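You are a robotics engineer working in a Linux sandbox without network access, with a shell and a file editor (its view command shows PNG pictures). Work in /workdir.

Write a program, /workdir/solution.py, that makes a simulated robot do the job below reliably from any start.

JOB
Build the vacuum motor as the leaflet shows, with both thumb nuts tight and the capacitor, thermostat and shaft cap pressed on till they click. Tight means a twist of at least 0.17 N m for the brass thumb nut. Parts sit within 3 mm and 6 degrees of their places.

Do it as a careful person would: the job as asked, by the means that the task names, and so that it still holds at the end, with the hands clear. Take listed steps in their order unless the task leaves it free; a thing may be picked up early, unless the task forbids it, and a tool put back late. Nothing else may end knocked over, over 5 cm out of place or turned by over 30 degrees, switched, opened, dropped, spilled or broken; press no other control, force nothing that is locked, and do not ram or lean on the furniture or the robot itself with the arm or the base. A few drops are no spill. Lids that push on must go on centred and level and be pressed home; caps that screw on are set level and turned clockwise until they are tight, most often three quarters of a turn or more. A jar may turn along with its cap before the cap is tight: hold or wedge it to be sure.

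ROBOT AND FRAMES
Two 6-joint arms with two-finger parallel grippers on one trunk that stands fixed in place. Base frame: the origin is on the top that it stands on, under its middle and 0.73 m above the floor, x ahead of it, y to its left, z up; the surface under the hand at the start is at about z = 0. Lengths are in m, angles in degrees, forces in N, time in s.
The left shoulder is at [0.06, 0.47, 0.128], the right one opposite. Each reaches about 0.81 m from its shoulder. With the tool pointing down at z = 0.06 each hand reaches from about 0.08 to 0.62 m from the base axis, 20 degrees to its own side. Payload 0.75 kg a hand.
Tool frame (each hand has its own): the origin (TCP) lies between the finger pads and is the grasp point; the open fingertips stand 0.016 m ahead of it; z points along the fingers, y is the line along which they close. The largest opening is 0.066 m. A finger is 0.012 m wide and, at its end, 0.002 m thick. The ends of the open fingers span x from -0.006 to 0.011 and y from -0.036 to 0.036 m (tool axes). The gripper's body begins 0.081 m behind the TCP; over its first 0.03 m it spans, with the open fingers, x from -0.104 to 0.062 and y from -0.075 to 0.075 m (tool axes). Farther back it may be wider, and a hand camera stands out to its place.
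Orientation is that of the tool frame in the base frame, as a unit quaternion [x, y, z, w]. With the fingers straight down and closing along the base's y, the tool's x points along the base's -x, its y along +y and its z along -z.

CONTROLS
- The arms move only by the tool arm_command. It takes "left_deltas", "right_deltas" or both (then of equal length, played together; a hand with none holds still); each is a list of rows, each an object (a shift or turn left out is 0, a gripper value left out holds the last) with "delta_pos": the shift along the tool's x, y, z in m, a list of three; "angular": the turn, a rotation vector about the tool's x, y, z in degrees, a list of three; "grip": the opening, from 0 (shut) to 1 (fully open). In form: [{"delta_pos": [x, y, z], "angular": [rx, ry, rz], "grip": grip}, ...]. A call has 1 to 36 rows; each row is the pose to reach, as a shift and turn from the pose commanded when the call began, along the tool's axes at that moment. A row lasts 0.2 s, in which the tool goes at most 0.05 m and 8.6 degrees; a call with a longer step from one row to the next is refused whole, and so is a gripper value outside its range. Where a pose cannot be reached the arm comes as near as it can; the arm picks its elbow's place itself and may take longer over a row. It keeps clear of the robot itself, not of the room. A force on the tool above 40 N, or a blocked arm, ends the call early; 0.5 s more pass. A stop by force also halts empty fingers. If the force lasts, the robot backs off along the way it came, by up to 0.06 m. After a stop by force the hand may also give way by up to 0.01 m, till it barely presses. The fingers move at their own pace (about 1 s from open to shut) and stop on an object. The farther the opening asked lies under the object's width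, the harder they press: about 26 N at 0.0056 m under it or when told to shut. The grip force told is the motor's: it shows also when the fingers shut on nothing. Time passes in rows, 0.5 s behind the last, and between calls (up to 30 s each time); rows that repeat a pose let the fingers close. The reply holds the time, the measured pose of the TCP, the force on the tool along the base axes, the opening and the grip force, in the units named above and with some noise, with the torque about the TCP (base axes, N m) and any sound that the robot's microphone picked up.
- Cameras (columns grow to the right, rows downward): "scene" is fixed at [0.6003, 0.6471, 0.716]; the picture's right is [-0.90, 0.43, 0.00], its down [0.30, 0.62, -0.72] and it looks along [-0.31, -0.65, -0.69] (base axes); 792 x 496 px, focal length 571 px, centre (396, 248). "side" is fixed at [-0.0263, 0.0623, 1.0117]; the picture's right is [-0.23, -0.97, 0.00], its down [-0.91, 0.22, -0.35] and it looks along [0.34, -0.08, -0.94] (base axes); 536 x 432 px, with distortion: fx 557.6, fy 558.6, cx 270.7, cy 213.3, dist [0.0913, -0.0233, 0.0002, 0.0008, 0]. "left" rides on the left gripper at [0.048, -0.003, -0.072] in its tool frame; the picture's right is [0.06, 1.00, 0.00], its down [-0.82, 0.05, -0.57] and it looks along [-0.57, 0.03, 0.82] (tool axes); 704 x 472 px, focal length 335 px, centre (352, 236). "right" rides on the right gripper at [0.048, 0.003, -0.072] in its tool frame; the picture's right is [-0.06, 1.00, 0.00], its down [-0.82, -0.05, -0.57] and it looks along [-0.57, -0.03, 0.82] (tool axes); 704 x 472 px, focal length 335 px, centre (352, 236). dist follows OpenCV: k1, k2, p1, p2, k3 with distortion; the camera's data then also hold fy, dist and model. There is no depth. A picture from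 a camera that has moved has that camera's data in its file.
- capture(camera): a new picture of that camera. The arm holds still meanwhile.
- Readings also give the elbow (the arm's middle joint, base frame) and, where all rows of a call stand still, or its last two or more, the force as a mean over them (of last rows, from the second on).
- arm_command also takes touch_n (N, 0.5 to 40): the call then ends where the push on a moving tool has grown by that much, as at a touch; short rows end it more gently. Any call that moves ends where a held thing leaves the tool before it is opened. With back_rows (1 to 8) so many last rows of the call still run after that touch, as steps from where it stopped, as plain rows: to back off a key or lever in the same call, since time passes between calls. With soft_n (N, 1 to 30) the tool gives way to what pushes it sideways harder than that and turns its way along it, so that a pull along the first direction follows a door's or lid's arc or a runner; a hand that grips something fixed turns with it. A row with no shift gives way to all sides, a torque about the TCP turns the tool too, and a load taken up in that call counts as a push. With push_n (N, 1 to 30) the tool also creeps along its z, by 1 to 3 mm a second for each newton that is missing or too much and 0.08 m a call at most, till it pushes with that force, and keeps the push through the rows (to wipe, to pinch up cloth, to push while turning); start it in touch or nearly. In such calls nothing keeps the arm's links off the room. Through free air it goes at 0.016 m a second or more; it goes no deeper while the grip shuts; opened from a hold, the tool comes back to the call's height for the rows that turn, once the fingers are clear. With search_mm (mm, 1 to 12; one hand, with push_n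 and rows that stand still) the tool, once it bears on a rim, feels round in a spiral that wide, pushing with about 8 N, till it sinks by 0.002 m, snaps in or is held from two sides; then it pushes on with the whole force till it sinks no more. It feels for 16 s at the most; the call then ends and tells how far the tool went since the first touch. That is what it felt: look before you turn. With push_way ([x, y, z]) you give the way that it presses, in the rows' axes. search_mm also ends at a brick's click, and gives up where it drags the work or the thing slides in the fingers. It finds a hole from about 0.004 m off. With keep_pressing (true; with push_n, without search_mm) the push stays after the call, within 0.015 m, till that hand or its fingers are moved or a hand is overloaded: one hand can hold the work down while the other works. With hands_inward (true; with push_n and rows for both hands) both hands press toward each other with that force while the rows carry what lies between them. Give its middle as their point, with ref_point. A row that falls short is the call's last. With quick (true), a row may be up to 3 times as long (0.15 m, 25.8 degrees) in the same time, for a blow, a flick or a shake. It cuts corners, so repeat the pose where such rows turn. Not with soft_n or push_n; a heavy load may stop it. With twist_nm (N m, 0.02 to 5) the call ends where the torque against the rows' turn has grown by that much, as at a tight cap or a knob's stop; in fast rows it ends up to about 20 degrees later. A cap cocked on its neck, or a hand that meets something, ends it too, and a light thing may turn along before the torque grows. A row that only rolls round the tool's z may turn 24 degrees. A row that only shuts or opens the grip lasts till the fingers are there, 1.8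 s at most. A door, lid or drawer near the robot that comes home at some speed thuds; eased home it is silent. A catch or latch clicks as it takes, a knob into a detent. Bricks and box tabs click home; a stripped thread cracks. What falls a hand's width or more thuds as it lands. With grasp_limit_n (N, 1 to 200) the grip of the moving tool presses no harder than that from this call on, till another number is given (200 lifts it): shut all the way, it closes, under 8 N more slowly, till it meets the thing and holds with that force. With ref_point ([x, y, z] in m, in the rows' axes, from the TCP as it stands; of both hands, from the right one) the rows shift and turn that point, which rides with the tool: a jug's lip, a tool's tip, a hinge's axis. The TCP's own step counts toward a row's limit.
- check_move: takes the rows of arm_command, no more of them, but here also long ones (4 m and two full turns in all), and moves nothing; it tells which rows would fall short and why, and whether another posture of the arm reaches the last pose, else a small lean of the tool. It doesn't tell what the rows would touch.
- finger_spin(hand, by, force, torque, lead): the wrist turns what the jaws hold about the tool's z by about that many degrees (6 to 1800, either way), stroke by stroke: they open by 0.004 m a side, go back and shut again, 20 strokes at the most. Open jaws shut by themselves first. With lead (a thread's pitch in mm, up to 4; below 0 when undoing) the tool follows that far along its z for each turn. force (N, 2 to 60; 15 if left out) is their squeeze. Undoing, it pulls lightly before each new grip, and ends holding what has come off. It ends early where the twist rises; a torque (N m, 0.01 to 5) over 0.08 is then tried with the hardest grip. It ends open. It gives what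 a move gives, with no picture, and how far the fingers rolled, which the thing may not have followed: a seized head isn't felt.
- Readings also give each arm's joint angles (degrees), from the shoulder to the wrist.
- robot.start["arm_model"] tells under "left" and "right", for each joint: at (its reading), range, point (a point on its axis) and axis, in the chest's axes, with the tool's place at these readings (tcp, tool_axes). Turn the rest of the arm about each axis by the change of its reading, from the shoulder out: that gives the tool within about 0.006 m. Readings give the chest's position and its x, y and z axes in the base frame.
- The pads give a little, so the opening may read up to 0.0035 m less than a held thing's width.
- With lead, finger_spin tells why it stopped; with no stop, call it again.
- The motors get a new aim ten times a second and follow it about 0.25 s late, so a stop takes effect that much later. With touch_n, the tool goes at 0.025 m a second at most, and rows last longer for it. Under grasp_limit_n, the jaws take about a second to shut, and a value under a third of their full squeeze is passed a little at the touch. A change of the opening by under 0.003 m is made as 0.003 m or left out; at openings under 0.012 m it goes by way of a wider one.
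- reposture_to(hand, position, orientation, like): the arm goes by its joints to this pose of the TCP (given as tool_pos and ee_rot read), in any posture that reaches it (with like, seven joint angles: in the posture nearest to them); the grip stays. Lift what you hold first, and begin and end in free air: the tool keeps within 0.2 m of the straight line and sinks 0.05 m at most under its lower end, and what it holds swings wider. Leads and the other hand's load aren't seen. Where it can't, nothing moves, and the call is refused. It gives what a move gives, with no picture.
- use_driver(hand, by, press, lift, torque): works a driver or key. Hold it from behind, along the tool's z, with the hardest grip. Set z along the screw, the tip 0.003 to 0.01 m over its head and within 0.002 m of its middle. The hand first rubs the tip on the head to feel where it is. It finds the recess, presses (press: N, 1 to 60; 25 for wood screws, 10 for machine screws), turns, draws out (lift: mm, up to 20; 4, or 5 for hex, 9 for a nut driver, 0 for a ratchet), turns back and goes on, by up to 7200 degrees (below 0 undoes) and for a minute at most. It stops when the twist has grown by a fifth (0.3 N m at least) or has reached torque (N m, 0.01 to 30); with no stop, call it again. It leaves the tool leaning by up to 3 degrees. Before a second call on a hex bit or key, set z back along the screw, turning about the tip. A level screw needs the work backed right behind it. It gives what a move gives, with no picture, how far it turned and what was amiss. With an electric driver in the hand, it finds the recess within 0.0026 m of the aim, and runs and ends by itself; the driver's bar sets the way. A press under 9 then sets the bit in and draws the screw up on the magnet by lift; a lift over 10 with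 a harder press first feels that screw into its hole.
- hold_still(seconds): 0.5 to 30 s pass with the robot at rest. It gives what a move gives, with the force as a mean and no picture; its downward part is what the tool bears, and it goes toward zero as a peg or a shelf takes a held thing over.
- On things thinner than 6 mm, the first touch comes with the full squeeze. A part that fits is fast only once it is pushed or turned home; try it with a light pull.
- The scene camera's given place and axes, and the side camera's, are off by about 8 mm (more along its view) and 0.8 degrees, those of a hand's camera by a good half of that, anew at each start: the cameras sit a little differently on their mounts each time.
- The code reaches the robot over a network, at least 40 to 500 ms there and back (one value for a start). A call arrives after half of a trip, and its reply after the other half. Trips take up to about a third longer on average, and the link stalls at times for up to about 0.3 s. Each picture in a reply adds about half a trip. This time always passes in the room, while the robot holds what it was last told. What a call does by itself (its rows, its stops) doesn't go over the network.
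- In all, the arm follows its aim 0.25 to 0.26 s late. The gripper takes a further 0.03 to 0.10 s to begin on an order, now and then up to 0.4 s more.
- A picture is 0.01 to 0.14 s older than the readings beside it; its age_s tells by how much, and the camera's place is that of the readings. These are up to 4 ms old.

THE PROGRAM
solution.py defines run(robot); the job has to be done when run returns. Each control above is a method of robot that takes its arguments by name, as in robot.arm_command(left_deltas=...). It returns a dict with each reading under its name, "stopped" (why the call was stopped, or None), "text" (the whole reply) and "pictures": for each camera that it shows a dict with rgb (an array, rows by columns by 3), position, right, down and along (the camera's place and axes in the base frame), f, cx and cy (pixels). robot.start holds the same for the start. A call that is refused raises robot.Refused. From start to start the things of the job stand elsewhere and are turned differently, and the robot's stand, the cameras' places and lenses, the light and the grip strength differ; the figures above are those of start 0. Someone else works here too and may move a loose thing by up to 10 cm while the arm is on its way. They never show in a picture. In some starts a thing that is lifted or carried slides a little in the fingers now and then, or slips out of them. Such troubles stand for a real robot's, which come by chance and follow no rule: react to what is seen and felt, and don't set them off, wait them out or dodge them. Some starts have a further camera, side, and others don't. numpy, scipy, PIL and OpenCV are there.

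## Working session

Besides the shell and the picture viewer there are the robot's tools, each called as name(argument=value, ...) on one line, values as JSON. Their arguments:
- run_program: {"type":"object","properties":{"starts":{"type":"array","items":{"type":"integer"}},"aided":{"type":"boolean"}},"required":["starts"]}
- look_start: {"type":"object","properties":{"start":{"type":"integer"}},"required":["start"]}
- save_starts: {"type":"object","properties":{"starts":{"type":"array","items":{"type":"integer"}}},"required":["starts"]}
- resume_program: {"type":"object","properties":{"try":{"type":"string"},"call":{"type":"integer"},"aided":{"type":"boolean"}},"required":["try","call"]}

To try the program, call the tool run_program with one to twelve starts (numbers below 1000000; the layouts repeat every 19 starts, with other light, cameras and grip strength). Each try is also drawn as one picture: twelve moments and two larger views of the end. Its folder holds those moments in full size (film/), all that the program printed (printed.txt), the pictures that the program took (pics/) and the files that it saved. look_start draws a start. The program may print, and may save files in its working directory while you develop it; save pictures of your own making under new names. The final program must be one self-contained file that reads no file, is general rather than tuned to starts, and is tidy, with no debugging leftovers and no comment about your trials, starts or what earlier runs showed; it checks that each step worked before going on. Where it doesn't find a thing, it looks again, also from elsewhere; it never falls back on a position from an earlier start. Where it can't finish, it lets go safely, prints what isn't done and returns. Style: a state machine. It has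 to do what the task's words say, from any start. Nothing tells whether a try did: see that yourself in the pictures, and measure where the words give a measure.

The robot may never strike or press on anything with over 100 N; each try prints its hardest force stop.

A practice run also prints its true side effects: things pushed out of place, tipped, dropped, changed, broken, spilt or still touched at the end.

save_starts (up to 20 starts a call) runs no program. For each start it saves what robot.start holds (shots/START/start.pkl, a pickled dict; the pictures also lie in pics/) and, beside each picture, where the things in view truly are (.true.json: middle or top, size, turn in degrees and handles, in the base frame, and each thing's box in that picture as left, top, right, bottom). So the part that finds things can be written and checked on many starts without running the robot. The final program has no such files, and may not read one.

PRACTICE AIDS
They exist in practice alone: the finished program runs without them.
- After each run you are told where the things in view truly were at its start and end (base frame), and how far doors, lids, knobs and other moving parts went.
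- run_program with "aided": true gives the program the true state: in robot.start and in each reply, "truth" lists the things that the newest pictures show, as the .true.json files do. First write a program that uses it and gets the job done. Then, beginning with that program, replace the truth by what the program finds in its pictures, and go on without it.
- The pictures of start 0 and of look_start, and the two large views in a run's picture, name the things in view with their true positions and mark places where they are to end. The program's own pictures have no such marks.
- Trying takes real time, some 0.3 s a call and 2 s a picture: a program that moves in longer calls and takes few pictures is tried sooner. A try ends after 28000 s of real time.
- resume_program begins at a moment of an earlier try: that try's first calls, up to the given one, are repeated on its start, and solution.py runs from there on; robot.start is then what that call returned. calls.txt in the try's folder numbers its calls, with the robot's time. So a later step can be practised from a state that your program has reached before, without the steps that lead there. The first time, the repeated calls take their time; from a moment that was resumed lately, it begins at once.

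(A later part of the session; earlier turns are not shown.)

```bash
cd /workdir && cat src/70_plan.py src/75_steps.py src/80_track.py
```

```text
# ---------------------------------------------------------------- choosing arm, grasp and resting places

class Grasp:
    """A way to hold a part: frame is the tool's pose in the part's frame, bite how far the tips pass the pinch."""

    def __init__(self, grip, lean, bite):
        y, z, across, width = grip
        axes = tool_axes(lean, across - 90)
        self.frame = pose(axes, np.array([0, y, z]) * MM - axes @ (TIP - bite * MM * Z))
        self.grip, self.width, self.lean = grip, width * MM, lean
        self.cost = (5 - bite) / 6


@functools.lru_cache(maxsize=None)
def grasps_of(kind):
    leans = [lean for lean in range(-180, 180, 5) if lean % 10 == 0 or lean % 45 == 0]
    grasps = [Grasp(grip, lean, bite) for grip in kind.grips for lean in leans for bite in (5, 3, 1)]
    return [grasp for grasp in grasps if hand_distances(kind.shape.cloud, grasp.frame, grasp.width + 0.003).min() > 0]


class Site:
    """A place at which a part is taken or left: the hand must be free there and up to rise above it."""

    def __init__(self, scene, kind, frame, obstacles, rise=0.045, slack=0.014, least=0.002, leans=(-58, 58)):
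        self.scene, self.kind, self.frame, self.rise, self.slack, self.least = scene, kind, frame, rise, slack, least
        self.leans, self.known, self.stances = leans, {}, {}
        self.frames = frame @ kind.twins()
        away = np.linalg.norm((obstacles - frame[:3, 3])[:, :2], axis=1)
        close = (away < 0.07) & (obstacles[:, 2] > frame[2, 3] - 0.025)
        self.obstacles = np.vstack([obstacles[close], thinned(obstacles[~close & (away < 0.26)], 0.008)])

    def opening(self, grasp):
        return min(grasp.width + self.slack, OPENING)

    def strains(self, arm):
        """For each grasp and each of the part's like poses, how awkward it is for the arm; infinite if out of reach."""
        if arm not in self.known:
            tools = self.frames @ np.array([grasp.frame for grasp in grasps_of(self.kind)])[:, None]
            leans, askew = np.degrees(np.arctan2(-tools[..., 2, 0], -tools[..., 2, 2])), abs(tools[..., 2, 1])
            usable = (leans > self.leans[0] - 2) & (leans < self.leans[1] + 2) & (askew < 0.55)
            joints = arm.joints_for(np.array([tools[usable], shift(z=self.rise) @ tools[usable]]), 1)
            spare = arm.spare(joints).min(0)
            strain = 4 / np.maximum(spare, 1) + abs(joints[0, :, 3]) / 120 + abs(joints[0, :, 5]) / 500
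            self.known[arm] = 2 * askew + abs(leans - 12) / 80 + np.where(usable, 0, np.inf)
            self.known[arm][usable] += np.where(spare > 2, strain, np.inf)
        return self.known[arm]

    def stance(self, arm, index):
        """The cost of the best of the part's like poses for this arm and grasp, and that pose."""
        if (arm, index) not in self.stances:
            best, strains = (math.inf, None), self.strains(arm)[index]
            for twin in np.argsort(strains):
                if strains[twin] + 0.4 < best[0]:
                    frame, grasp = self.frames[twin], grasps_of(self.kind)[index]
                    cost, over = strains[twin] + self.crowding(frame, grasp), shift(z=self.rise) @ frame @ grasp.frame
                    if cost < best[0] and self.scene.way_out(arm, over, self.opening(grasp), self.obstacles) is not None:
                        best = cost, frame
            self.stances[arm, index] = best
        return self.stances[arm, index]

    def crowding(self, frame, grasp):
        least = np.ones(2)
        for height in np.linspace(0, self.rise, 2 + int(self.rise / 0.04)):
            least = np.minimum(least, self.scene.clearance(shift(z=height) @ frame @ grasp.frame, self.opening(grasp), self.obstacles))
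            if least[0] < self.least or least[1] < 0.006:
                return math.inf
        return 0.002 / (least[0] - self.least + 0.002) + 0.006 / least[1]


class Move:
    """One arm takes a part at one site and leaves it at another."""

    def __init__(self, arm, index, source, target, cost):
        self.arm, self.grasp, self.source, self.target, self.cost = arm, grasps_of(source.kind)[index], source, target, cost
        self.start, self.end = source.stance(arm, index)[1], target.stance(arm, index)[1]


def best_move(source, target, limit=math.inf):
    """The cheapest move between two sites, if it costs less than the limit."""
    best = None
    for arm in source.scene.arms:
        own = np.array([grasp.cost + 0.7 * sum(used is arm and abs(failed.lean - grasp.lean) < 12 for used, failed in source.scene.failed)
                        for grasp in grasps_of(source.kind)])
        bounds = own + source.strains(arm).min(1)
        if bounds.min() < limit:
            bounds += target.strains(arm).min(1)
            for index in np.argsort(bounds):
                if bounds[index] + 0.6 < limit and source.stance(arm, index)[1] is not None:
                    cost = own[index] + source.stance(arm, index)[0] + target.stance(arm, index)[0]
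                    if cost < limit:
                        best, limit = Move(arm, index, source, target, cost), cost
    return best


def free_spots(scene, thing, count=6):
    """Places on the bench with the most room, not near each other."""
    grid = np.mgrid[0.10:0.46:0.012, -0.36:0.36:0.012].reshape(2, -1).T
    room = cKDTree(scene.obstacles([thing])[:, :2]).query(grid)[0]
    edge = abs(np.minimum(grid - scene.mat[0], scene.mat[1] - grid).min(1))
    reach = np.min([np.linalg.norm(grid - arm.shoulder[:2], axis=1) for arm in scene.arms], 0)
    size = min(thing.kind.shape.radius, 0.05)
    worth = np.minimum(room - size, 0.055) - 0.06 * abs(grid[:, 1]) - 0.2 * np.maximum(0.3 - reach, 0)
    worth[(edge < size + 0.012) | (room < size + 0.012)] = -np.inf
    spots = []
    while len(spots) < count and worth.max() > -np.inf:
        spots.append(grid[worth.argmax()])
        worth[np.linalg.norm(grid - spots[-1], axis=1) < 0.09] = -np.inf
    return spots


def rests(scene, thing, spot, upright):
    """The sites at which a part can be put down at a spot, upright or on its side."""
    kind, shape, obstacles = thing.kind, thing.kind.shape, scene.obstacles([thing])
    plan = cKDTree(obstacles[np.linalg.norm(obstacles[:, :2] - spot, axis=1) < shape.radius + 0.02, :2])
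    for rotations in kind.postures(30):
        for rotation in rotations:
            if rotation[2, 2] > 0.99 if upright else abs(rotation[2, 2]) < 0.01:
                cloud = (shape.cloud - shape.centre) @ rotation.T
                cloud += [*spot, scene.ground(spot) - cloud[:, 2].min()]
                level = np.ptp(scene.ground(cloud[cloud[:, 2] < cloud[:, 2].min() + 0.014], 0.006)) == 0
                if level and plan.query(cloud[:, :2])[0].min() > 0.01:
                    yield Site(scene, kind, pose(rotation, cloud[0] - rotation @ shape.cloud[0]), obstacles)


def next_move(scene, thing, goal):
    """The move that takes a part to its goal or, if no grasp suits both ends, to a better resting place."""
    source = Site(scene, thing.kind, thing.frame, scene.obstacles([thing]))
    best = best_move(source, goal)
    limit = best.cost - 1.5 if best else math.inf
    if limit < 2.5:
        return best
    spots = free_spots(scene, thing)
    standing = [site for spot in spots for site in rests(scene, thing, spot, True)]
    lying = [site for spot in spots for site in rests(scene, thing, spot, False)]
    for stops, onward in ((standing, [goal]), (lying, [goal]), (lying, standing[:1] + standing[-1:])):
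        for stop in stops:
            first = best_move(source, stop, limit)
            for site in onward if first else ():
                second = best_move(stop, site, limit - first.cost / 2)
                if second and (site is goal or best_move(site, goal)):
                    best, limit = first, (first.cost + second.cost) / 2
            if limit < 2.5:
                break
        if best:
            return best
    return None


# ---------------------------------------------------------------- the leaflet

HOVER = 0.018
THREAD_START = 0.006
LEAST_TWIST, FULL_TWIST = 0.26, 0.30
MOST_TURNING = 3000


class Step:
    """A part goes to a place on the housing.

    On its way down something has to enter at each gate: a height above the place, and the members that it meets there.
    """

    def __init__(self, name, place, gates, yaw=0, ending="rest", leans=(-50, 50), drop=0):
        self.kind, self.ending, self.leans = KINDS[name], ending, leans
        self.place = pose(about(Z, yaw), np.array(place) * MM)
        self.gates, self.drop = [(height * MM, mates) for height, mates in gates], drop * MM

    def site(self, scene, thing):
        return Site(scene, self.kind, scene.housing @ shift(z=self.drop) @ self.place, scene.obstacles([thing]),
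                    self.gates[0][0] + HOVER, 0.007, 0.0005, self.leans)


STEPS = [
    Step("thermostat", (27, -41.8, DECK), [(5.5, [])], ending="click", leans=(-30, 30)),
    Step("capacitor", (-26, -40.9, DECK), [(5.7, [])], ending="click", leans=(-30, 30)),
    Step("bearing", (0, 0, DECK), [(4.6, [])], drop=2),
    *[Step("steel spacer", (s * STUD, 0, DECK), [(114, [rod])]) for s, rod in zip(SIDES, RODS)],
    Step("field coil", (0, 0, 69), [(82, RODS)]),
    Step("armature", (0, 0, 32), [(73, [COIL]), (24, [])], leans=(-56, 56)),
    Step("brush plate", (0, 0, 98.2), [(77, [ARMATURE]), (60, RODS), (22.5, [])]),
    *[Step("brush", (0, s * PIN, 120.4), [(11.5, [PLATE])], yaw=90 - 90 * s) for s in SIDES],
    *[Step("nylon spacer", (s * STUD, 0, 120.4), [(37.6, [rod])]) for s, rod in zip(SIDES, RODS)],
    Step("end bracket", (0, 0, 139.4), [(52.6, [ARMATURE]), (18.6, RODS)]),
    *[Step("thumb nut", (s * STUD, 0, 145.2), [(12.8, [rod])], ending="screw", leans=(0, 0)) for s, rod in zip(SIDES, RODS)],
    Step("bearing", (0, 0, 145.2), [(46.8, [ARMATURE]), (4.7, [BRACKET])], drop=2),
    Step("fan", (0, 0, 158), [(34, [ARMATURE])]),
    Step("shaft cap", (0, 0, 182), [(10, [ARMATURE])], ending="click", leans=(-30, 30))]


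# ---------------------------------------------------------------- following a held part

def sight_noise(frame, slender=False):
    """How far a good fit may be off: little across the line of sight, more along it, most for slender things."""
    shifts = np.array([0.6, 0.6, 50 if slender else 6]) * np.linalg.norm(frame[:3, 3])
    return variance(shifts, 2 if slender else 0.3, swing(Z, frame[:3, 3]))


class Carry:
    """A part in the fingers, and where its goal lies as the arm that holds it reckons.

    The unknowns are four poses: the part's in the hand, that of the goal on a perfect motor,
    that of the other hand's camera, and the play of the member that the part meets at the goal.
    """

    def __init__(self, scene, move):
        self.scene, self.arm, self.kind, self.grasp = scene, move.arm, move.source.kind, move.grasp
        self.held, self.spot, self.eye, self.play = inverse(move.grasp.frame), scene.housing, np.eye(4), np.eye(4)
        self.place, self.members, self.mates = np.eye(4), [], []
        self.doubt = np.zeros((24, 24))
        self.loosen(2.0, 4.0)

    @property
    def part(self):
        return self.arm.tool @ self.held

    @property
    def goal(self):
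        return self.spot @ self.play

    @property
    def offset(self):
        """The part's pose as seen from its goal."""
        return inverse(self.goal) @ self.part

    @property
    def holds(self):
        return self.arm.width > 0.4 * self.grasp.width

    def loosen(self, slide, swivel):
        """Allows for the part having slid and swivelled between the pads."""
        pinch = TIP - 0.004 * Z - self.held[:3, 3]
        self.doubt[:6, :6] += variance(np.array([1, 0.15, 1]) * slide, np.array([0.3, 1, 0.3]) * swivel, pivot=pinch)

    def drift(self, millimetres):
        """Allows for the housing having been pushed, and for the arm not having moved quite as it read."""
        self.doubt[6:12, 6:12] += variance(millimetres, 0.3 * millimetres)

    def aim_at(self, place, mates):
        """Takes a place on the housing as the goal."""
        self.spot, self.place, self.play, self.mates = self.spot @ inverse(self.place) @ place, place, np.eye(4), mates
        self.members = [(shape, inverse(place) @ seat) for shape, seat in self.scene.built]
        self.doubt[6:], self.doubt[:, 6:] = 0, 0
        self.doubt[6:12, 6:12] = variance(3, 1)
        if ARMATURE in mates:
            self.doubt[18:, 18:] = variance(0.4, (0.8, 0.8, 0.01), pivot=(0.05 - place[2, 3]) * Z)
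        elif mates:
            self.doubt[18:, 18:] = variance(0.5, (0.2, 0.2, 0.7), pivot=inverse(place)[:3, 3] * [1, 1, 0])

    def measure(self, picture, body, least=0.4, **options):
        """Fits the "part", the "motor" or the "mate" in a picture and learns from that; returns the fit if it is good."""
        tool, own = self.arm.tool, picture.arm is self.arm

        def predict(change, body=body):
            held, spot, eye, play = (nudge(*pair) for pair in zip((self.held, self.spot, self.eye, self.play), change.reshape(4, 6)))
            return inverse(tool @ self.arm.mount if own else eye) @ {"part": tool @ held, "motor": spot, "mate": spot @ play}[body]

        pieces = [("part", self.kind.shape, np.eye(4))] + [
            ("mate" if shape in self.mates else "motor", shape, seat) for shape, seat in self.members]
        frames = {name: predict(np.zeros(24), name) for name in ("part", "motor", "mate")}
        members = [(shape, seat) for name, shape, seat in pieces if name == body]
        screens = [(shape, frames[name] @ seat) for name, shape, seat in pieces if name != body]
        screens += [] if own else hand_at(frames["part"] @ inverse(self.held), self.grasp.width)
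        noise = functools.partial(sight_noise, slender=body == "mate")
        found, change, doubt = fit_and_learn(picture, members, predict, self.doubt, noise, screens=screens, **options)
        if found.score < least or found.shown < 0.15:
            return None
        self.held, self.spot, self.eye, self.play = (
            nudge(*pair) for pair in zip((self.held, self.spot, self.eye, self.play), change.reshape(4, 6)))
        self.doubt = doubt
        return found

    def check(self, picture):
        """Finds the part in its own hand's picture, whether it has stayed put in the fingers or slid."""
        slid = copy.copy(self)
        slid.doubt = self.doubt.copy()
        slid.loosen(3, 6)
        self.loosen(0.3, 1)
        near, far = self.measure(picture, "part", tries=9), slid.measure(picture, "part", slide=30, tries=24)
        if not self.holds or not (near or far):
            raise Trouble("the part is not in the fingers")
        if far and far.score > (near.score + 0.05 if near else 0):
            vars(self).update(vars(slid))

    def watch(self, picture):
        """Learns from a picture of either hand; returns whether it showed the motor."""
        if picture.arm is not self.arm:
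            self.eye = self.spot @ inverse(self.scene.housing @ self.place) @ picture.camera
            self.doubt[12:18], self.doubt[:, 12:18] = 0, 0
            self.doubt[12:18, 12:18] = variance(4, 1)
        motor = self.measure(picture, "motor", tries=9)
        if motor and self.mates:
            self.measure(picture, "mate", tries=9)
        if motor and picture.arm is not self.arm:
            self.measure(picture, "part", tries=9)
        return motor is not None

    def tool_for(self, frame, grasp=None):
        """The tool pose that brings the part to a pose; a round part leaves the hand turned as it is, or as a grasp has it."""
        if not self.kind.period:
            part = self.part if grasp is None else frame @ grasp @ self.held
            frame = pose(swing(part[:3, 2], frame[:3, 2]) @ part[:3, :3], frame[:3, 3])
        return frame @ inverse(self.held)

    def tool_at(self, height, aside=(0, 0)):
        """The tool pose that holds the part upright at a height above the goal."""
        return self.tool_for(self.spot @ pose(about(Z, heading(self.play[:3, 0])), self.play[:3, 3] + [*aside, height]))

    def sink(self, height, aside, slack):
        """Lowers the part to a height above the goal, with a little more push if it lags; returns whether it got there."""
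        self.arm.glide(self.tool_at(height, aside), pace=0.004, free=False)
        if 0 < self.offset[2, 3] - height - slack < 0.0025:
            self.arm.shove(self.tool_at(self.offset[2, 3] - 0.003, self.offset[:2, 3]))
        return self.offset[2, 3] < height + slack

    def way_up(self, step):
        """How far the part has to rise to be free of the motor."""
        return max(step.gates[0][0] + HOVER + step.place[2, 3] - self.place[2, 3] - self.offset[2, 3], 0) if self.members else 0


def lookout(scene, arm, target, blockers, obstacles, unlike=()):
    """Tool poses from which the arm's camera has a free view of some points, the best first.

    blockers are (shape, pose) bodies that may hide them; unlike are lines of sight that are known already.
    The higher the points are, the more room the picture leaves for what is under them.
    """
    middle, options = target.mean(0), []
    dip = 12 + 85 * middle[2]
    for distance, slant, aside in itertools.product((0.17, 0.2, 0.24), (34, 48, 62), range(-60, 61, 20)):
        towards = heading(middle - arm.shoulder) + aside
        tool = viewpoint(arm, middle, distance, tool_axes(slant - dip, towards), about(Y, -dip)[:, 2])
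        joints = arm.joints_for(tool)
        if arm.spare(joints) > 2 and min(scene.clearance(tool, OPENING, obstacles)) > 0.02:
            to_camera, line = inverse(tool @ arm.mount), about(Z, towards)[:, 0]
            covered = hidden(apply(to_camera, target), [(shape, to_camera @ frame) for shape, frame in blockers]).mean()
            likeness = max([(unit(line[:2]) @ unit(known[:2])) ** 2 for known in unlike], default=0)
            options.append((2 * covered + likeness + 5 * distance + abs(aside) / 150 + abs(slant - 53) / 60, tool))
    return [tool for _, tool in sorted(options, key=lambda option: option[0])]
```

```bash
cd /workdir && cat src/10_geom.py src/60_scene.py src/35_kinds.py src/30_parts.py
```

```text
import contextlib
import copy
import functools
import itertools
import math
import re

import cv2
import numpy as np
from scipy.optimize import linear_sum_assignment
from scipy.spatial import ConvexHull, cKDTree
from scipy.spatial.transform import Rotation

MM = 0.001
X, Y, Z = np.eye(3)


# ---------------------------------------------------------------- poses

def turn(vector):
    """Rotation matrix of a rotation vector in radians."""
    return cv2.Rodrigues(np.asarray(vector, float))[0]


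def turn_vector(rotation):
    return Rotation.from_matrix(rotation).as_rotvec()


def about(axis, degrees):
    """The rotation about a unit axis by one angle or by each of many."""
    x, y, z = axis
    cross, angle = np.array([[0, -z, y], [z, 0, -x], [-y, x, 0]]), np.radians(degrees)[..., None, None]
    return np.eye(3) + np.sin(angle) * cross + (1 - np.cos(angle)) * (cross @ cross)


def pose(rotation=np.eye(3), position=(0, 0, 0)):
    result = np.zeros(np.shape(rotation)[:-2] + (4, 4))
    result[..., :3, :3], result[..., :3, 3], result[..., 3, 3] = rotation, position, 1
    return result


def shift(x=0.0, y=0.0, z=0.0):
    return pose(position=(x, y, z))


def inverse(frame):
    return np.linalg.inv(frame)


def apply(frame, points):
    return np.asarray(points) @ frame[:3, :3].T + frame[:3, 3]


def unit(vector):
    return vector / (np.linalg.norm(vector, axis=-1, keepdims=True) + 1e-12)


def angle_between(a, b):
    return math.degrees(math.acos(np.clip(unit(a) @ unit(b), -1, 1)))


def swing(a, b):
    """The shortest rotation that takes direction a to direction b."""
    axis = np.cross(a, b)
    if np.linalg.norm(axis) < 1e-9:
        axis = np.cross(a, X if abs(unit(a)[0]) < 0.9 else Y)
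    return about(unit(axis), angle_between(a, b))


def nudge(frame, step):
    """The frame shifted by step[:3] and turned about its own origin by step[3:]."""
    return pose(turn(step[3:]) @ frame[:3, :3], frame[:3, 3] + step[:3])


def gap(start, goal):
    """The step that nudges start onto goal."""
    return np.r_[goal[:3, 3] - start[:3, 3], turn_vector(goal[:3, :3] @ start[:3, :3].T)]


def wrap(degrees, period=360):
    return (degrees + period / 2) % period - period / 2


def heading(vector):
    return math.degrees(math.atan2(vector[1], vector[0]))


# ---------------------------------------------------------------- what is known of the bench

MAT_TOP = 0.012
SIGHT = unit(np.array([-0.24, 0, 1]))
SIGHT_IN_PICTURE = np.array([0, -0.2, 1])


def thinned(points, spacing):
    return points[np.unique(np.round(points / spacing).astype(np.int64) @ [1, 1 << 12, 1 << 24], return_index=True)[1]]


class Scene:
    """The things, the growing motor and the arms' errors, which are estimated with the housing's place."""

    def __init__(self, arms):
        self.arms = arms
        self.things, self.failed = [], []
        self.built = [(shape, np.eye(4)) for shape in [HOUSING] + RODS]
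        self.housing = None
        self.mat = np.array([[0.15, -0.45], [0.50, 0.45]])
        self.place = np.zeros(3)
        self.doubt = np.diag(np.r_[Arm.ERROR_SPREAD, Arm.ERROR_SPREAD, 30, 30, 10] ** 2)
        self.fixtures = [post(0, 0, 0.025, 0, 0.45), post(0, 0, 0.055, 0, 0.025)] + [
            post(*arm.shoulder[:2], radius, low, high) for arm in arms
            for radius, low, high in ((0.115, 0, 0.024), (0.075, 0.024, 0.17))]
        self.keep_out = [post(*arm.shoulder[:2], 0.105, 0.024, 0.19) for arm in arms] + [post(0, 0, 0.06, 0.024, 0.45)]

    @staticmethod
    def housing_at(place):
        return pose(about(Z, place[2]), (place[0] * MM, place[1] * MM, MAT_TOP))

    def other(self, arm):
        return self.arms[arm is self.arms[0]]

    def put_housing(self, frame, doubt=(30, 30, 10)):
        self.housing = frame
        self.place = np.r_[frame[:2, 3] / MM, heading(frame[:3, 0])]
        self.doubt[-3:], self.doubt[:, -3:] = 0, 0
        self.doubt[-3:, -3:] = np.diag(np.square(doubt))

    def find_housing(self, picture, stir=0.0, least=0.5, learn=True, **options):
        """Fits the motor in a picture, given how many millimetres it may have moved, and learns from the fit."""
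        arm, size = picture.arm, len(Arm.ERROR_SPREAD)
        first = self.arms.index(arm) * size
        state = np.r_[self.arms[0].errors, self.arms[1].errors, self.place]

        def predict(change):
            values = state + change
            return inverse(arm.tool_at(picture.joints, values[first:first + size]) @ arm.mount) @ self.housing_at(values[-3:])

        doubt = self.doubt + np.diag(np.r_[np.zeros(2 * size), stir, stir, stir] ** 2)
        found, change, doubt = fit_and_learn(picture, self.built, predict, doubt, lambda _: variance(0.4, 0.2), **options)
        if found.score < least or found.shown < 0.2:
            return None
        if learn:
            self.arms[0].errors, self.arms[1].errors, self.place = np.split(state + change, [size, 2 * size])
            self.doubt, self.housing = doubt, self.housing_at(self.place)
        return found

    def find_motor(self, pictures):
        """Finds the motor again in pictures of the bench."""
        centre = apply(self.housing, DECK * MM * Z)
        ranked = sorted(pictures, key=lambda picture: angle_between(apply(inverse(picture.camera), centre), SIGHT_IN_PICTURE))
        if not any([self.find_housing(picture, stir=4 * (rank == 0) + 1, slide=20, tries=18) for rank, picture in enumerate(ranked[:3])]):
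            deck = find_deck(pictures, self)
            ranked = sorted(pictures, key=lambda picture: angle_between(apply(inverse(picture.camera), deck), SIGHT_IN_PICTURE))
            before = self.housing
            self.put_housing(sight_housing(ranked[0], self, deck))
            if not self.calibrate(ranked[:4]):
                self.put_housing(before)

    def shows(self, picture, shape, seat):
        """Whether a picture shows a part at its seat on the motor."""
        screens = [(shape, inverse(picture.camera) @ self.housing @ seat)]
        motor = (self.find_housing(picture, stir=2, least=0.42, tries=9, screens=screens)
                 or self.find_housing(picture, stir=8, slide=45, tries=36))
        if motor is None:
            return False
        expected, screens = motor.frame @ seat, [(member, motor.frame @ place) for member, place in self.built]
        found = fit(picture, [(shape, np.eye(4))], expected, certainty(1.2, 1.5), screens, tries=9)
        return found.score > 0.5 and found.shown > 0.4 and np.linalg.norm(gap(expected @ shift(*shape.centre), found.frame @ shift(*shape.centre))[:3]) < 0.003

    def calibrate(self, pictures):
        """Learns from the clearest pictures first; returns in how many the housing was found."""
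        fits = [(self.find_housing(picture, slide=60, tries=45, learn=False), picture) for picture in pictures]
        ranked = sorted((pair for pair in fits if pair[0]), key=lambda pair: -pair[0].score)
        return sum(bool(self.find_housing(picture, slide=60, tries=45, least=0.58)) for _, picture in ranked)

    def ground(self, points, margin=0.0):
        """The height of the table or the mat under the points."""
        flat = np.asarray(points)[..., :2]
        return MAT_TOP * ((flat > self.mat[0] - margin) & (flat < self.mat[1] + margin)).all(-1)

    def bodies(self):
        return [(shape, self.housing @ place) for shape, place in self.built]

    def obstacles(self, ignore=()):
        clouds = [apply(thing.frame, thing.kind.shape.cloud) for thing in self.things if thing not in ignore]
        motor = [apply(self.housing @ place, shape.cloud) for shape, place in self.built if self.housing is not None]
        return thinned(np.vstack(clouds + motor + self.fixtures + self.keep_out), 0.003)

    def headroom(self, points):
        """How far points stay above the bench and short of the leaflet that leans behind the mat."""
        leaflet = (self.mat[1, 0] + 0.015 - points[..., 0]) * 0.88 + points[..., 2] * 0.47
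        return np.minimum(points[..., 2] - self.ground(points, 0.003), leaflet).min(-1)

    def clearance(self, tool, opening, obstacles, load=None):
        """The least distances from the room of the fingers, and of the gripper's body and a (shape, pose) load."""
        fingers, body = hand_distances(obstacles, tool, opening)
        finger_corners, body_corners = hand_corners(opening)
        fingers = min(fingers, self.headroom(apply(tool, finger_corners)) + 0.002)
        body = min(body, self.headroom(apply(tool, body_corners)))
        if load:
            shape, frame = load[0], tool @ load[1]
            outside = abs((obstacles - frame[:3, 3]) @ frame[:3, :3] - shape.centre) - (shape.box[1] - shape.centre)
            body = min(body, outside.T.max(0).min(), self.headroom(apply(frame, shape.cloud)))
        return fingers, body

    def way_out(self, arm, tool, opening, obstacles, load=None):
        """Joint readings along a straight way from a tight place into free air, or None."""
        tight = min(self.clearance(tool, opening, obstacles, load))
        if tight > 0.02:
            return []
        for way in [Z, -tool[:3, 2]] + [unit(up * Z + about(Z, side)[:, 0]) for up in (1, 0.2) for side in range(0, 360, 45)]:
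            tools = np.array([shift(*way * length) @ tool for length in np.arange(0.012, 0.2, 0.012)])
            spare = arm.spare(arm.backward(tools))
            for count, each in enumerate(tools):
                room = min(self.clearance(each, opening, obstacles, load))
                if spare[count] < 0 or room < max(tight - 0.0015, min(0.7 * tight, 0.01)):
                    break
                if room > 0.024:
                    return [arm.joints_for(passed) for passed in tools[:count + 1]]
        return None

    def route(self, arm, goal, opening, load=None):
        """Legs of joint readings that lead to a tool pose clear of everything, or None."""
        obstacles = np.vstack([self.obstacles(), self.other(arm).cloud()])
        out, into = (self.way_out(arm, tool, opening, obstacles, load) for tool in (arm.tool, goal))
        if out is None or into is None:
            return None
        into = into[::-1] + [arm.joints_for(goal)]
        start, end = ([arm.joints] + out)[-1], into[0]

        def free(a, b):
            count = math.ceil(abs(b - a).max() / 2) + 1
            shares = sorted(np.arange(1, count + 1) / count, key=lambda share: abs(share - 0.5))
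            return all(min(self.clearance(arm.tool_at(a + share * (b - a)), opening, obstacles, load)) > 0.017 for share in shares)

        def raised(joints, height):
            tool = arm.tool_at(joints)
            inward = unit((arm.shoulder - tool[:3, 3]) * [1, 1, 0])
            for back in (0, 0.02, 0.04, 0.07, 0.1):
                higher = arm.joints_for(shift(*(inward * back + Z * height)) @ tool)
                if arm.spare(higher) > -2 and abs(higher - joints).max() < 60:
                    return [higher]
            return []

        hub = np.r_[start[0], -22, 100, 0, 85, start[5]], np.r_[end[0], -22, 100, 0, 85, end[5]]
        heights = (0, 0.05, 0.11, 0.2)
        for up, down in sorted(itertools.product(heights, heights), key=sum):
            for middle in ([], list(hub)):
                path = [start] + (raised(start, up) if up else []) + middle + (raised(end, down) if down else []) + [end]
                if all(free(a, b) for a, b in zip(path, path[1:])):
                    return [leg for leg in (out, path[1:], into[1:]) if leg]
        return None


def viewpoint(arm, target, distance, axes, sight=SIGHT):
    """The tool pose that shows the target along a line of sight; the usual one passes just beyond the fingertips."""
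    return pose(axes, target - axes @ (distance * sight + arm.mount[:3, 3]))
class Kind:
    """A sort of part.

    It looks the same after a turn by period about its z (0: by any angle) and, if it flips, upside down.
    It can rest with any of ups pointing up. keys are the paints that give it away.
    Each grip is the y and z of a place to pinch, the heading along which the fingers close, and the width there.
    """

    def __init__(self, name, count, shape, keys, ups, grips, period=0, flips=False):
        self.name, self.count, self.shape, self.keys = name, count, shape, keys
        self.ups, self.grips, self.period, self.flips = ups, grips, period, flips
        self.over = shift(*shape.centre) @ pose(about(Y, 180)) @ shift(*-shape.centre)

    def postures(self, step):
        """For each way in which it can rest on a level top, rotations that cover its headings."""
        for up in self.ups:
            full = (self.period or step) if abs(up[2]) > 0.99 else 180 if self.flips and self.period < 360 else 360
            yield [about(Z, yaw) @ swing(up, Z) for yaw in np.arange(0, full, step)]

    @functools.lru_cache(maxsize=None)
    def twins(self, step=10):
        """The poses, in its own frame, in which it looks as it did."""
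        turns = [pose(about(Z, angle)) for angle in np.arange(0, 360, self.period or step)]
        return np.array(turns + [twin @ self.over for twin in turns if self.flips])

    def nearest_twin(self, frame, other):
        """Of the poses that look like the frame, the one that is turned least from the other."""
        twins = frame @ self.twins()
        twin = twins[np.argmax((twins[:, :3, :3] * other[:3, :3]).sum((1, 2)))]
        return twin if self.period else pose(swing(other[:3, 2], twin[:3, 2]) @ other[:3, :3], twin[:3, 3])

    def difference(self, a, b):
        """By how many degrees two of its poses differ visibly."""
        return math.degrees(np.linalg.norm(gap(self.nearest_twin(a, b), b)[3:]))


class Thing:
    """A loose part; slant tells by how many degrees it is propped up on the mat's edge, mark how sure its top is."""

    def __init__(self, kind, frame, slant=0, mark=0.0):
        self.kind, self.frame, self.slant, self.mark = kind, frame, slant, mark

    @property
    def centre(self):
        return apply(self.frame, self.kind.shape.centre)

    @property
    def marked(self):
        """Whether its top is known, which for the capacitor takes a look at its print."""
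        return self.kind.shape is not CAPACITOR or self.mark > 0.04


KINDS = {kind.name: kind for kind in (
    Kind("thermostat", 1, THERMOSTAT, ("black", "steel"), (Z, -Z, X), [(0, 18, 90, 15.6)]),
    Kind("capacitor", 1, CAPACITOR, ("yellow",), (Z, X, Y), [(0, 19, 90, 12.5), (0, 19, 0, 20)], 180),
    Kind("bearing", 2, BEARING, ("red", "steel"), (Z, X), [(0, 9, 90, 26)], 0, True),
    Kind("steel spacer", 2, SPACER, ("steel",), (Z, X), [(0, 23, 90, 16)], 0, True),
    Kind("field coil", 1, COIL, ("copper",), (Z, Y), [(0, 22, 90, 55.4)], 180, True),
    Kind("armature", 1, ARMATURE, ("copper",), (X,), [(0, 91, 90, 22.3), (0, 55, 90, 35.6)]),
    Kind("brush plate", 1, PLATE, ("brown",), (Z, -Z), [(33, 23, 0, 24.2), (33, 23, 180, 24.2)], 180),
    Kind("brush", 2, BRUSH, ("brass",), (Z, X), [(-9, 12, 0, 16), (-9, 12, 180, 16)], 360, True),
    Kind("nylon spacer", 2, NYLON, ("white",), (Z, X), [(0, 12, 90, 16)], 0, True),
    Kind("end bracket", 1, BRACKET, ("grey",), (Z, -Z), [(0, 9, 90, 53.4)], 180),
    Kind("thumb nut", 2, NUT, ("brass",), (Z, -Z, X), [(0, 17, 90, 22)]),
    Kind("fan", 1, FAN, ("white",), (Z, -Z), [(0, 20.5, 90, 19.2)], 45),
    Kind("shaft cap", 1, CAP, ("red",), (Z, -Z, X), [(0, 8.5, 90, 17.2)]),
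    Kind("stand", 1, STAND, ("wood",), (Z,), []))}
# ---------------------------------------------------------------- the parts, measured in millimetres

STUD, PIN, DECK = 38, 42.5, 44
STUD_HOLES = [(-STUD, 0, 3.4), (STUD, 0, 3.4)]


def frame_of_blocks(x, y, width, depth, wall, low, high, paint):
    left, right, near, far = x - width / 2, x + width / 2, y - depth / 2, y + depth / 2
    return [block(xs, ys, low, high, paint) for xs, ys in (
        ((left, right), (near, near + wall)), ((left, right), (far - wall, far)),
        ((left, left + wall), (near, far)), ((right - wall, right), (near, far)))]


def windings(low, high):
    pieces = []
    for middle in (90, 270):
        angles = np.radians(middle + np.linspace(-55, 55, 5))
        for a, b in zip(angles, angles[1:]):
            corners = [(r * math.cos(t), r * math.sin(t)) for r, t in ((20.8, a), (27.8, a), (27.8, b), (20.8, b))]
            pieces.append(Solid(low, high, "copper", outline=corners))
    return pieces


def span(sign, a, b):
    return sorted((sign * a, sign * b))


SIDES = (-1, 1)
HOUSING = Shape(
    disc(127.7, 37.6, DECK, "grey", "steel", bore=9.6), disc(132.2, 10, 37.6, "steel"),
    disc(35.7, DECK, DECK + 4.6, "grey", bore=26.7),
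    disc(22.7, DECK, DECK + 5.5, "black", bore=16.5, at=(27, -41.8)),
    *frame_of_blocks(-26, -40.9, 26.3, 19.4, 2.7, DECK, DECK + 5.7, "black"), step=2)
DRUM, SOCKETS = Shape(*HOUSING.solids[:3], step=2), Shape(*HOUSING.solids[3:])
RODS = [Shape(disc(5.1, DECK, 143.6, "steel", at=(s * STUD, 0)), disc(6, 143.6, 158, "steel", at=(s * STUD, 0))) for s in SIDES]
THERMOSTAT = Shape(disc(15.6, 0, 17, "black"), disc(15.6, 17, 22, "steel"), step=1)
CAPACITOR = Shape(block((-10, 10), (-6.25, 6.25), 0, 24, "yellow"), step=1)
BEARING = Shape(disc(26, 0, 11.8, "steel", bore=21), disc(21, 0.1, 11.7, "red", bore=15),
                disc(15, 0, 11.8, "steel", bore=9.6), step=1)
SPACER = Shape(disc(16, 0, 32, "steel", bore=6.5), step=1)
COIL = Shape(plate([(46, 11), (24.7, 27.7)], 7, 29, "iron", holes=STUD_HOLES + [(0, 0, 19.5)]),
             *windings(0, 7), *windings(29, 36))
ARMATURE = Shape(
    disc(9, 0, 22, "steel"), disc(13, 22, 29, "steel"), disc(25, 29, 39, "copper", top=31), disc(35.6, 39, 67, "iron"),
    disc(32.5, 67, 80.6, "copper", top=26), disc(22.3, 80.6, 105.7, "copper"), disc(9, 105.7, 160, "steel"))
PLATE = Shape(
    plate([(47, 9), (14, 24.1)], 17, 22, "brown", holes=STUD_HOLES + [(0, 0, 12.75)]),
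    *[block((-12.1, 12.1), span(s, 20, 52), 17, 22, "brown") for s in SIDES],
    *[block(span(t, 8.5, 11.7), span(s, 16.2, 46), 22, 26.2, "brown") for s in SIDES for t in SIDES],
    *[disc(3.8, 22, 33, "brass", at=(0, s * PIN)) for s in SIDES],
    *[disc(16, 0, 17, "brown", at=(s * STUD, 0), bore=6.8) for s in SIDES])
BRUSH = Shape(disc(16, 0, 17.8, "black", bore=5.5), block((-8, 8), (-24.5, -6), 0, 18, "brass"),
              block((-3.2, 3.2), (-29, -24.5), 3, 14, "black"), step=1)
NYLON = Shape(disc(16, 0, 18.6, "white", bore=6.4), step=1)
BRACKET = Shape(
    plate([(49, 10.1), (15, 26.7)], 0, 5.7, "grey", holes=STUD_HOLES + [(0, 0, 7.6)]),
    disc(35.8, 5.7, 10.4, "grey", bore=26.5), *[block((-12, 12), span(s, 21.9, 26.7), 5.7, 13.6, "grey") for s in SIDES])
NUT = Shape(disc(22, 10, 22, "brass", bore=5.8), disc(14.4, 0, 10, "brass", bore=5.8), step=1)
BLADE = np.array([(9.4, -1), (24.5, -1), (24.5, 1), (9.4, 1)])
FAN = Shape(disc(50, 0, 2.5, "white", bore=9.7), disc(19.2, 2.5, 24, "white", bore=9.7),
            *[Solid(2.5, 13.5, "white", outline=BLADE @ about(Z, angle)[:2, :2]) for angle in range(0, 360, 45)])
CAP = Shape(disc(17.2, 0, 10, "red", bore=9.6), disc(17.2, 10, 12.3, "red"), disc(17.2, 12.3, 14.6, "red", top=13.5), step=1)
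STAND = Shape(disc(44, 0, 27, "wood", bore=10.2))
```

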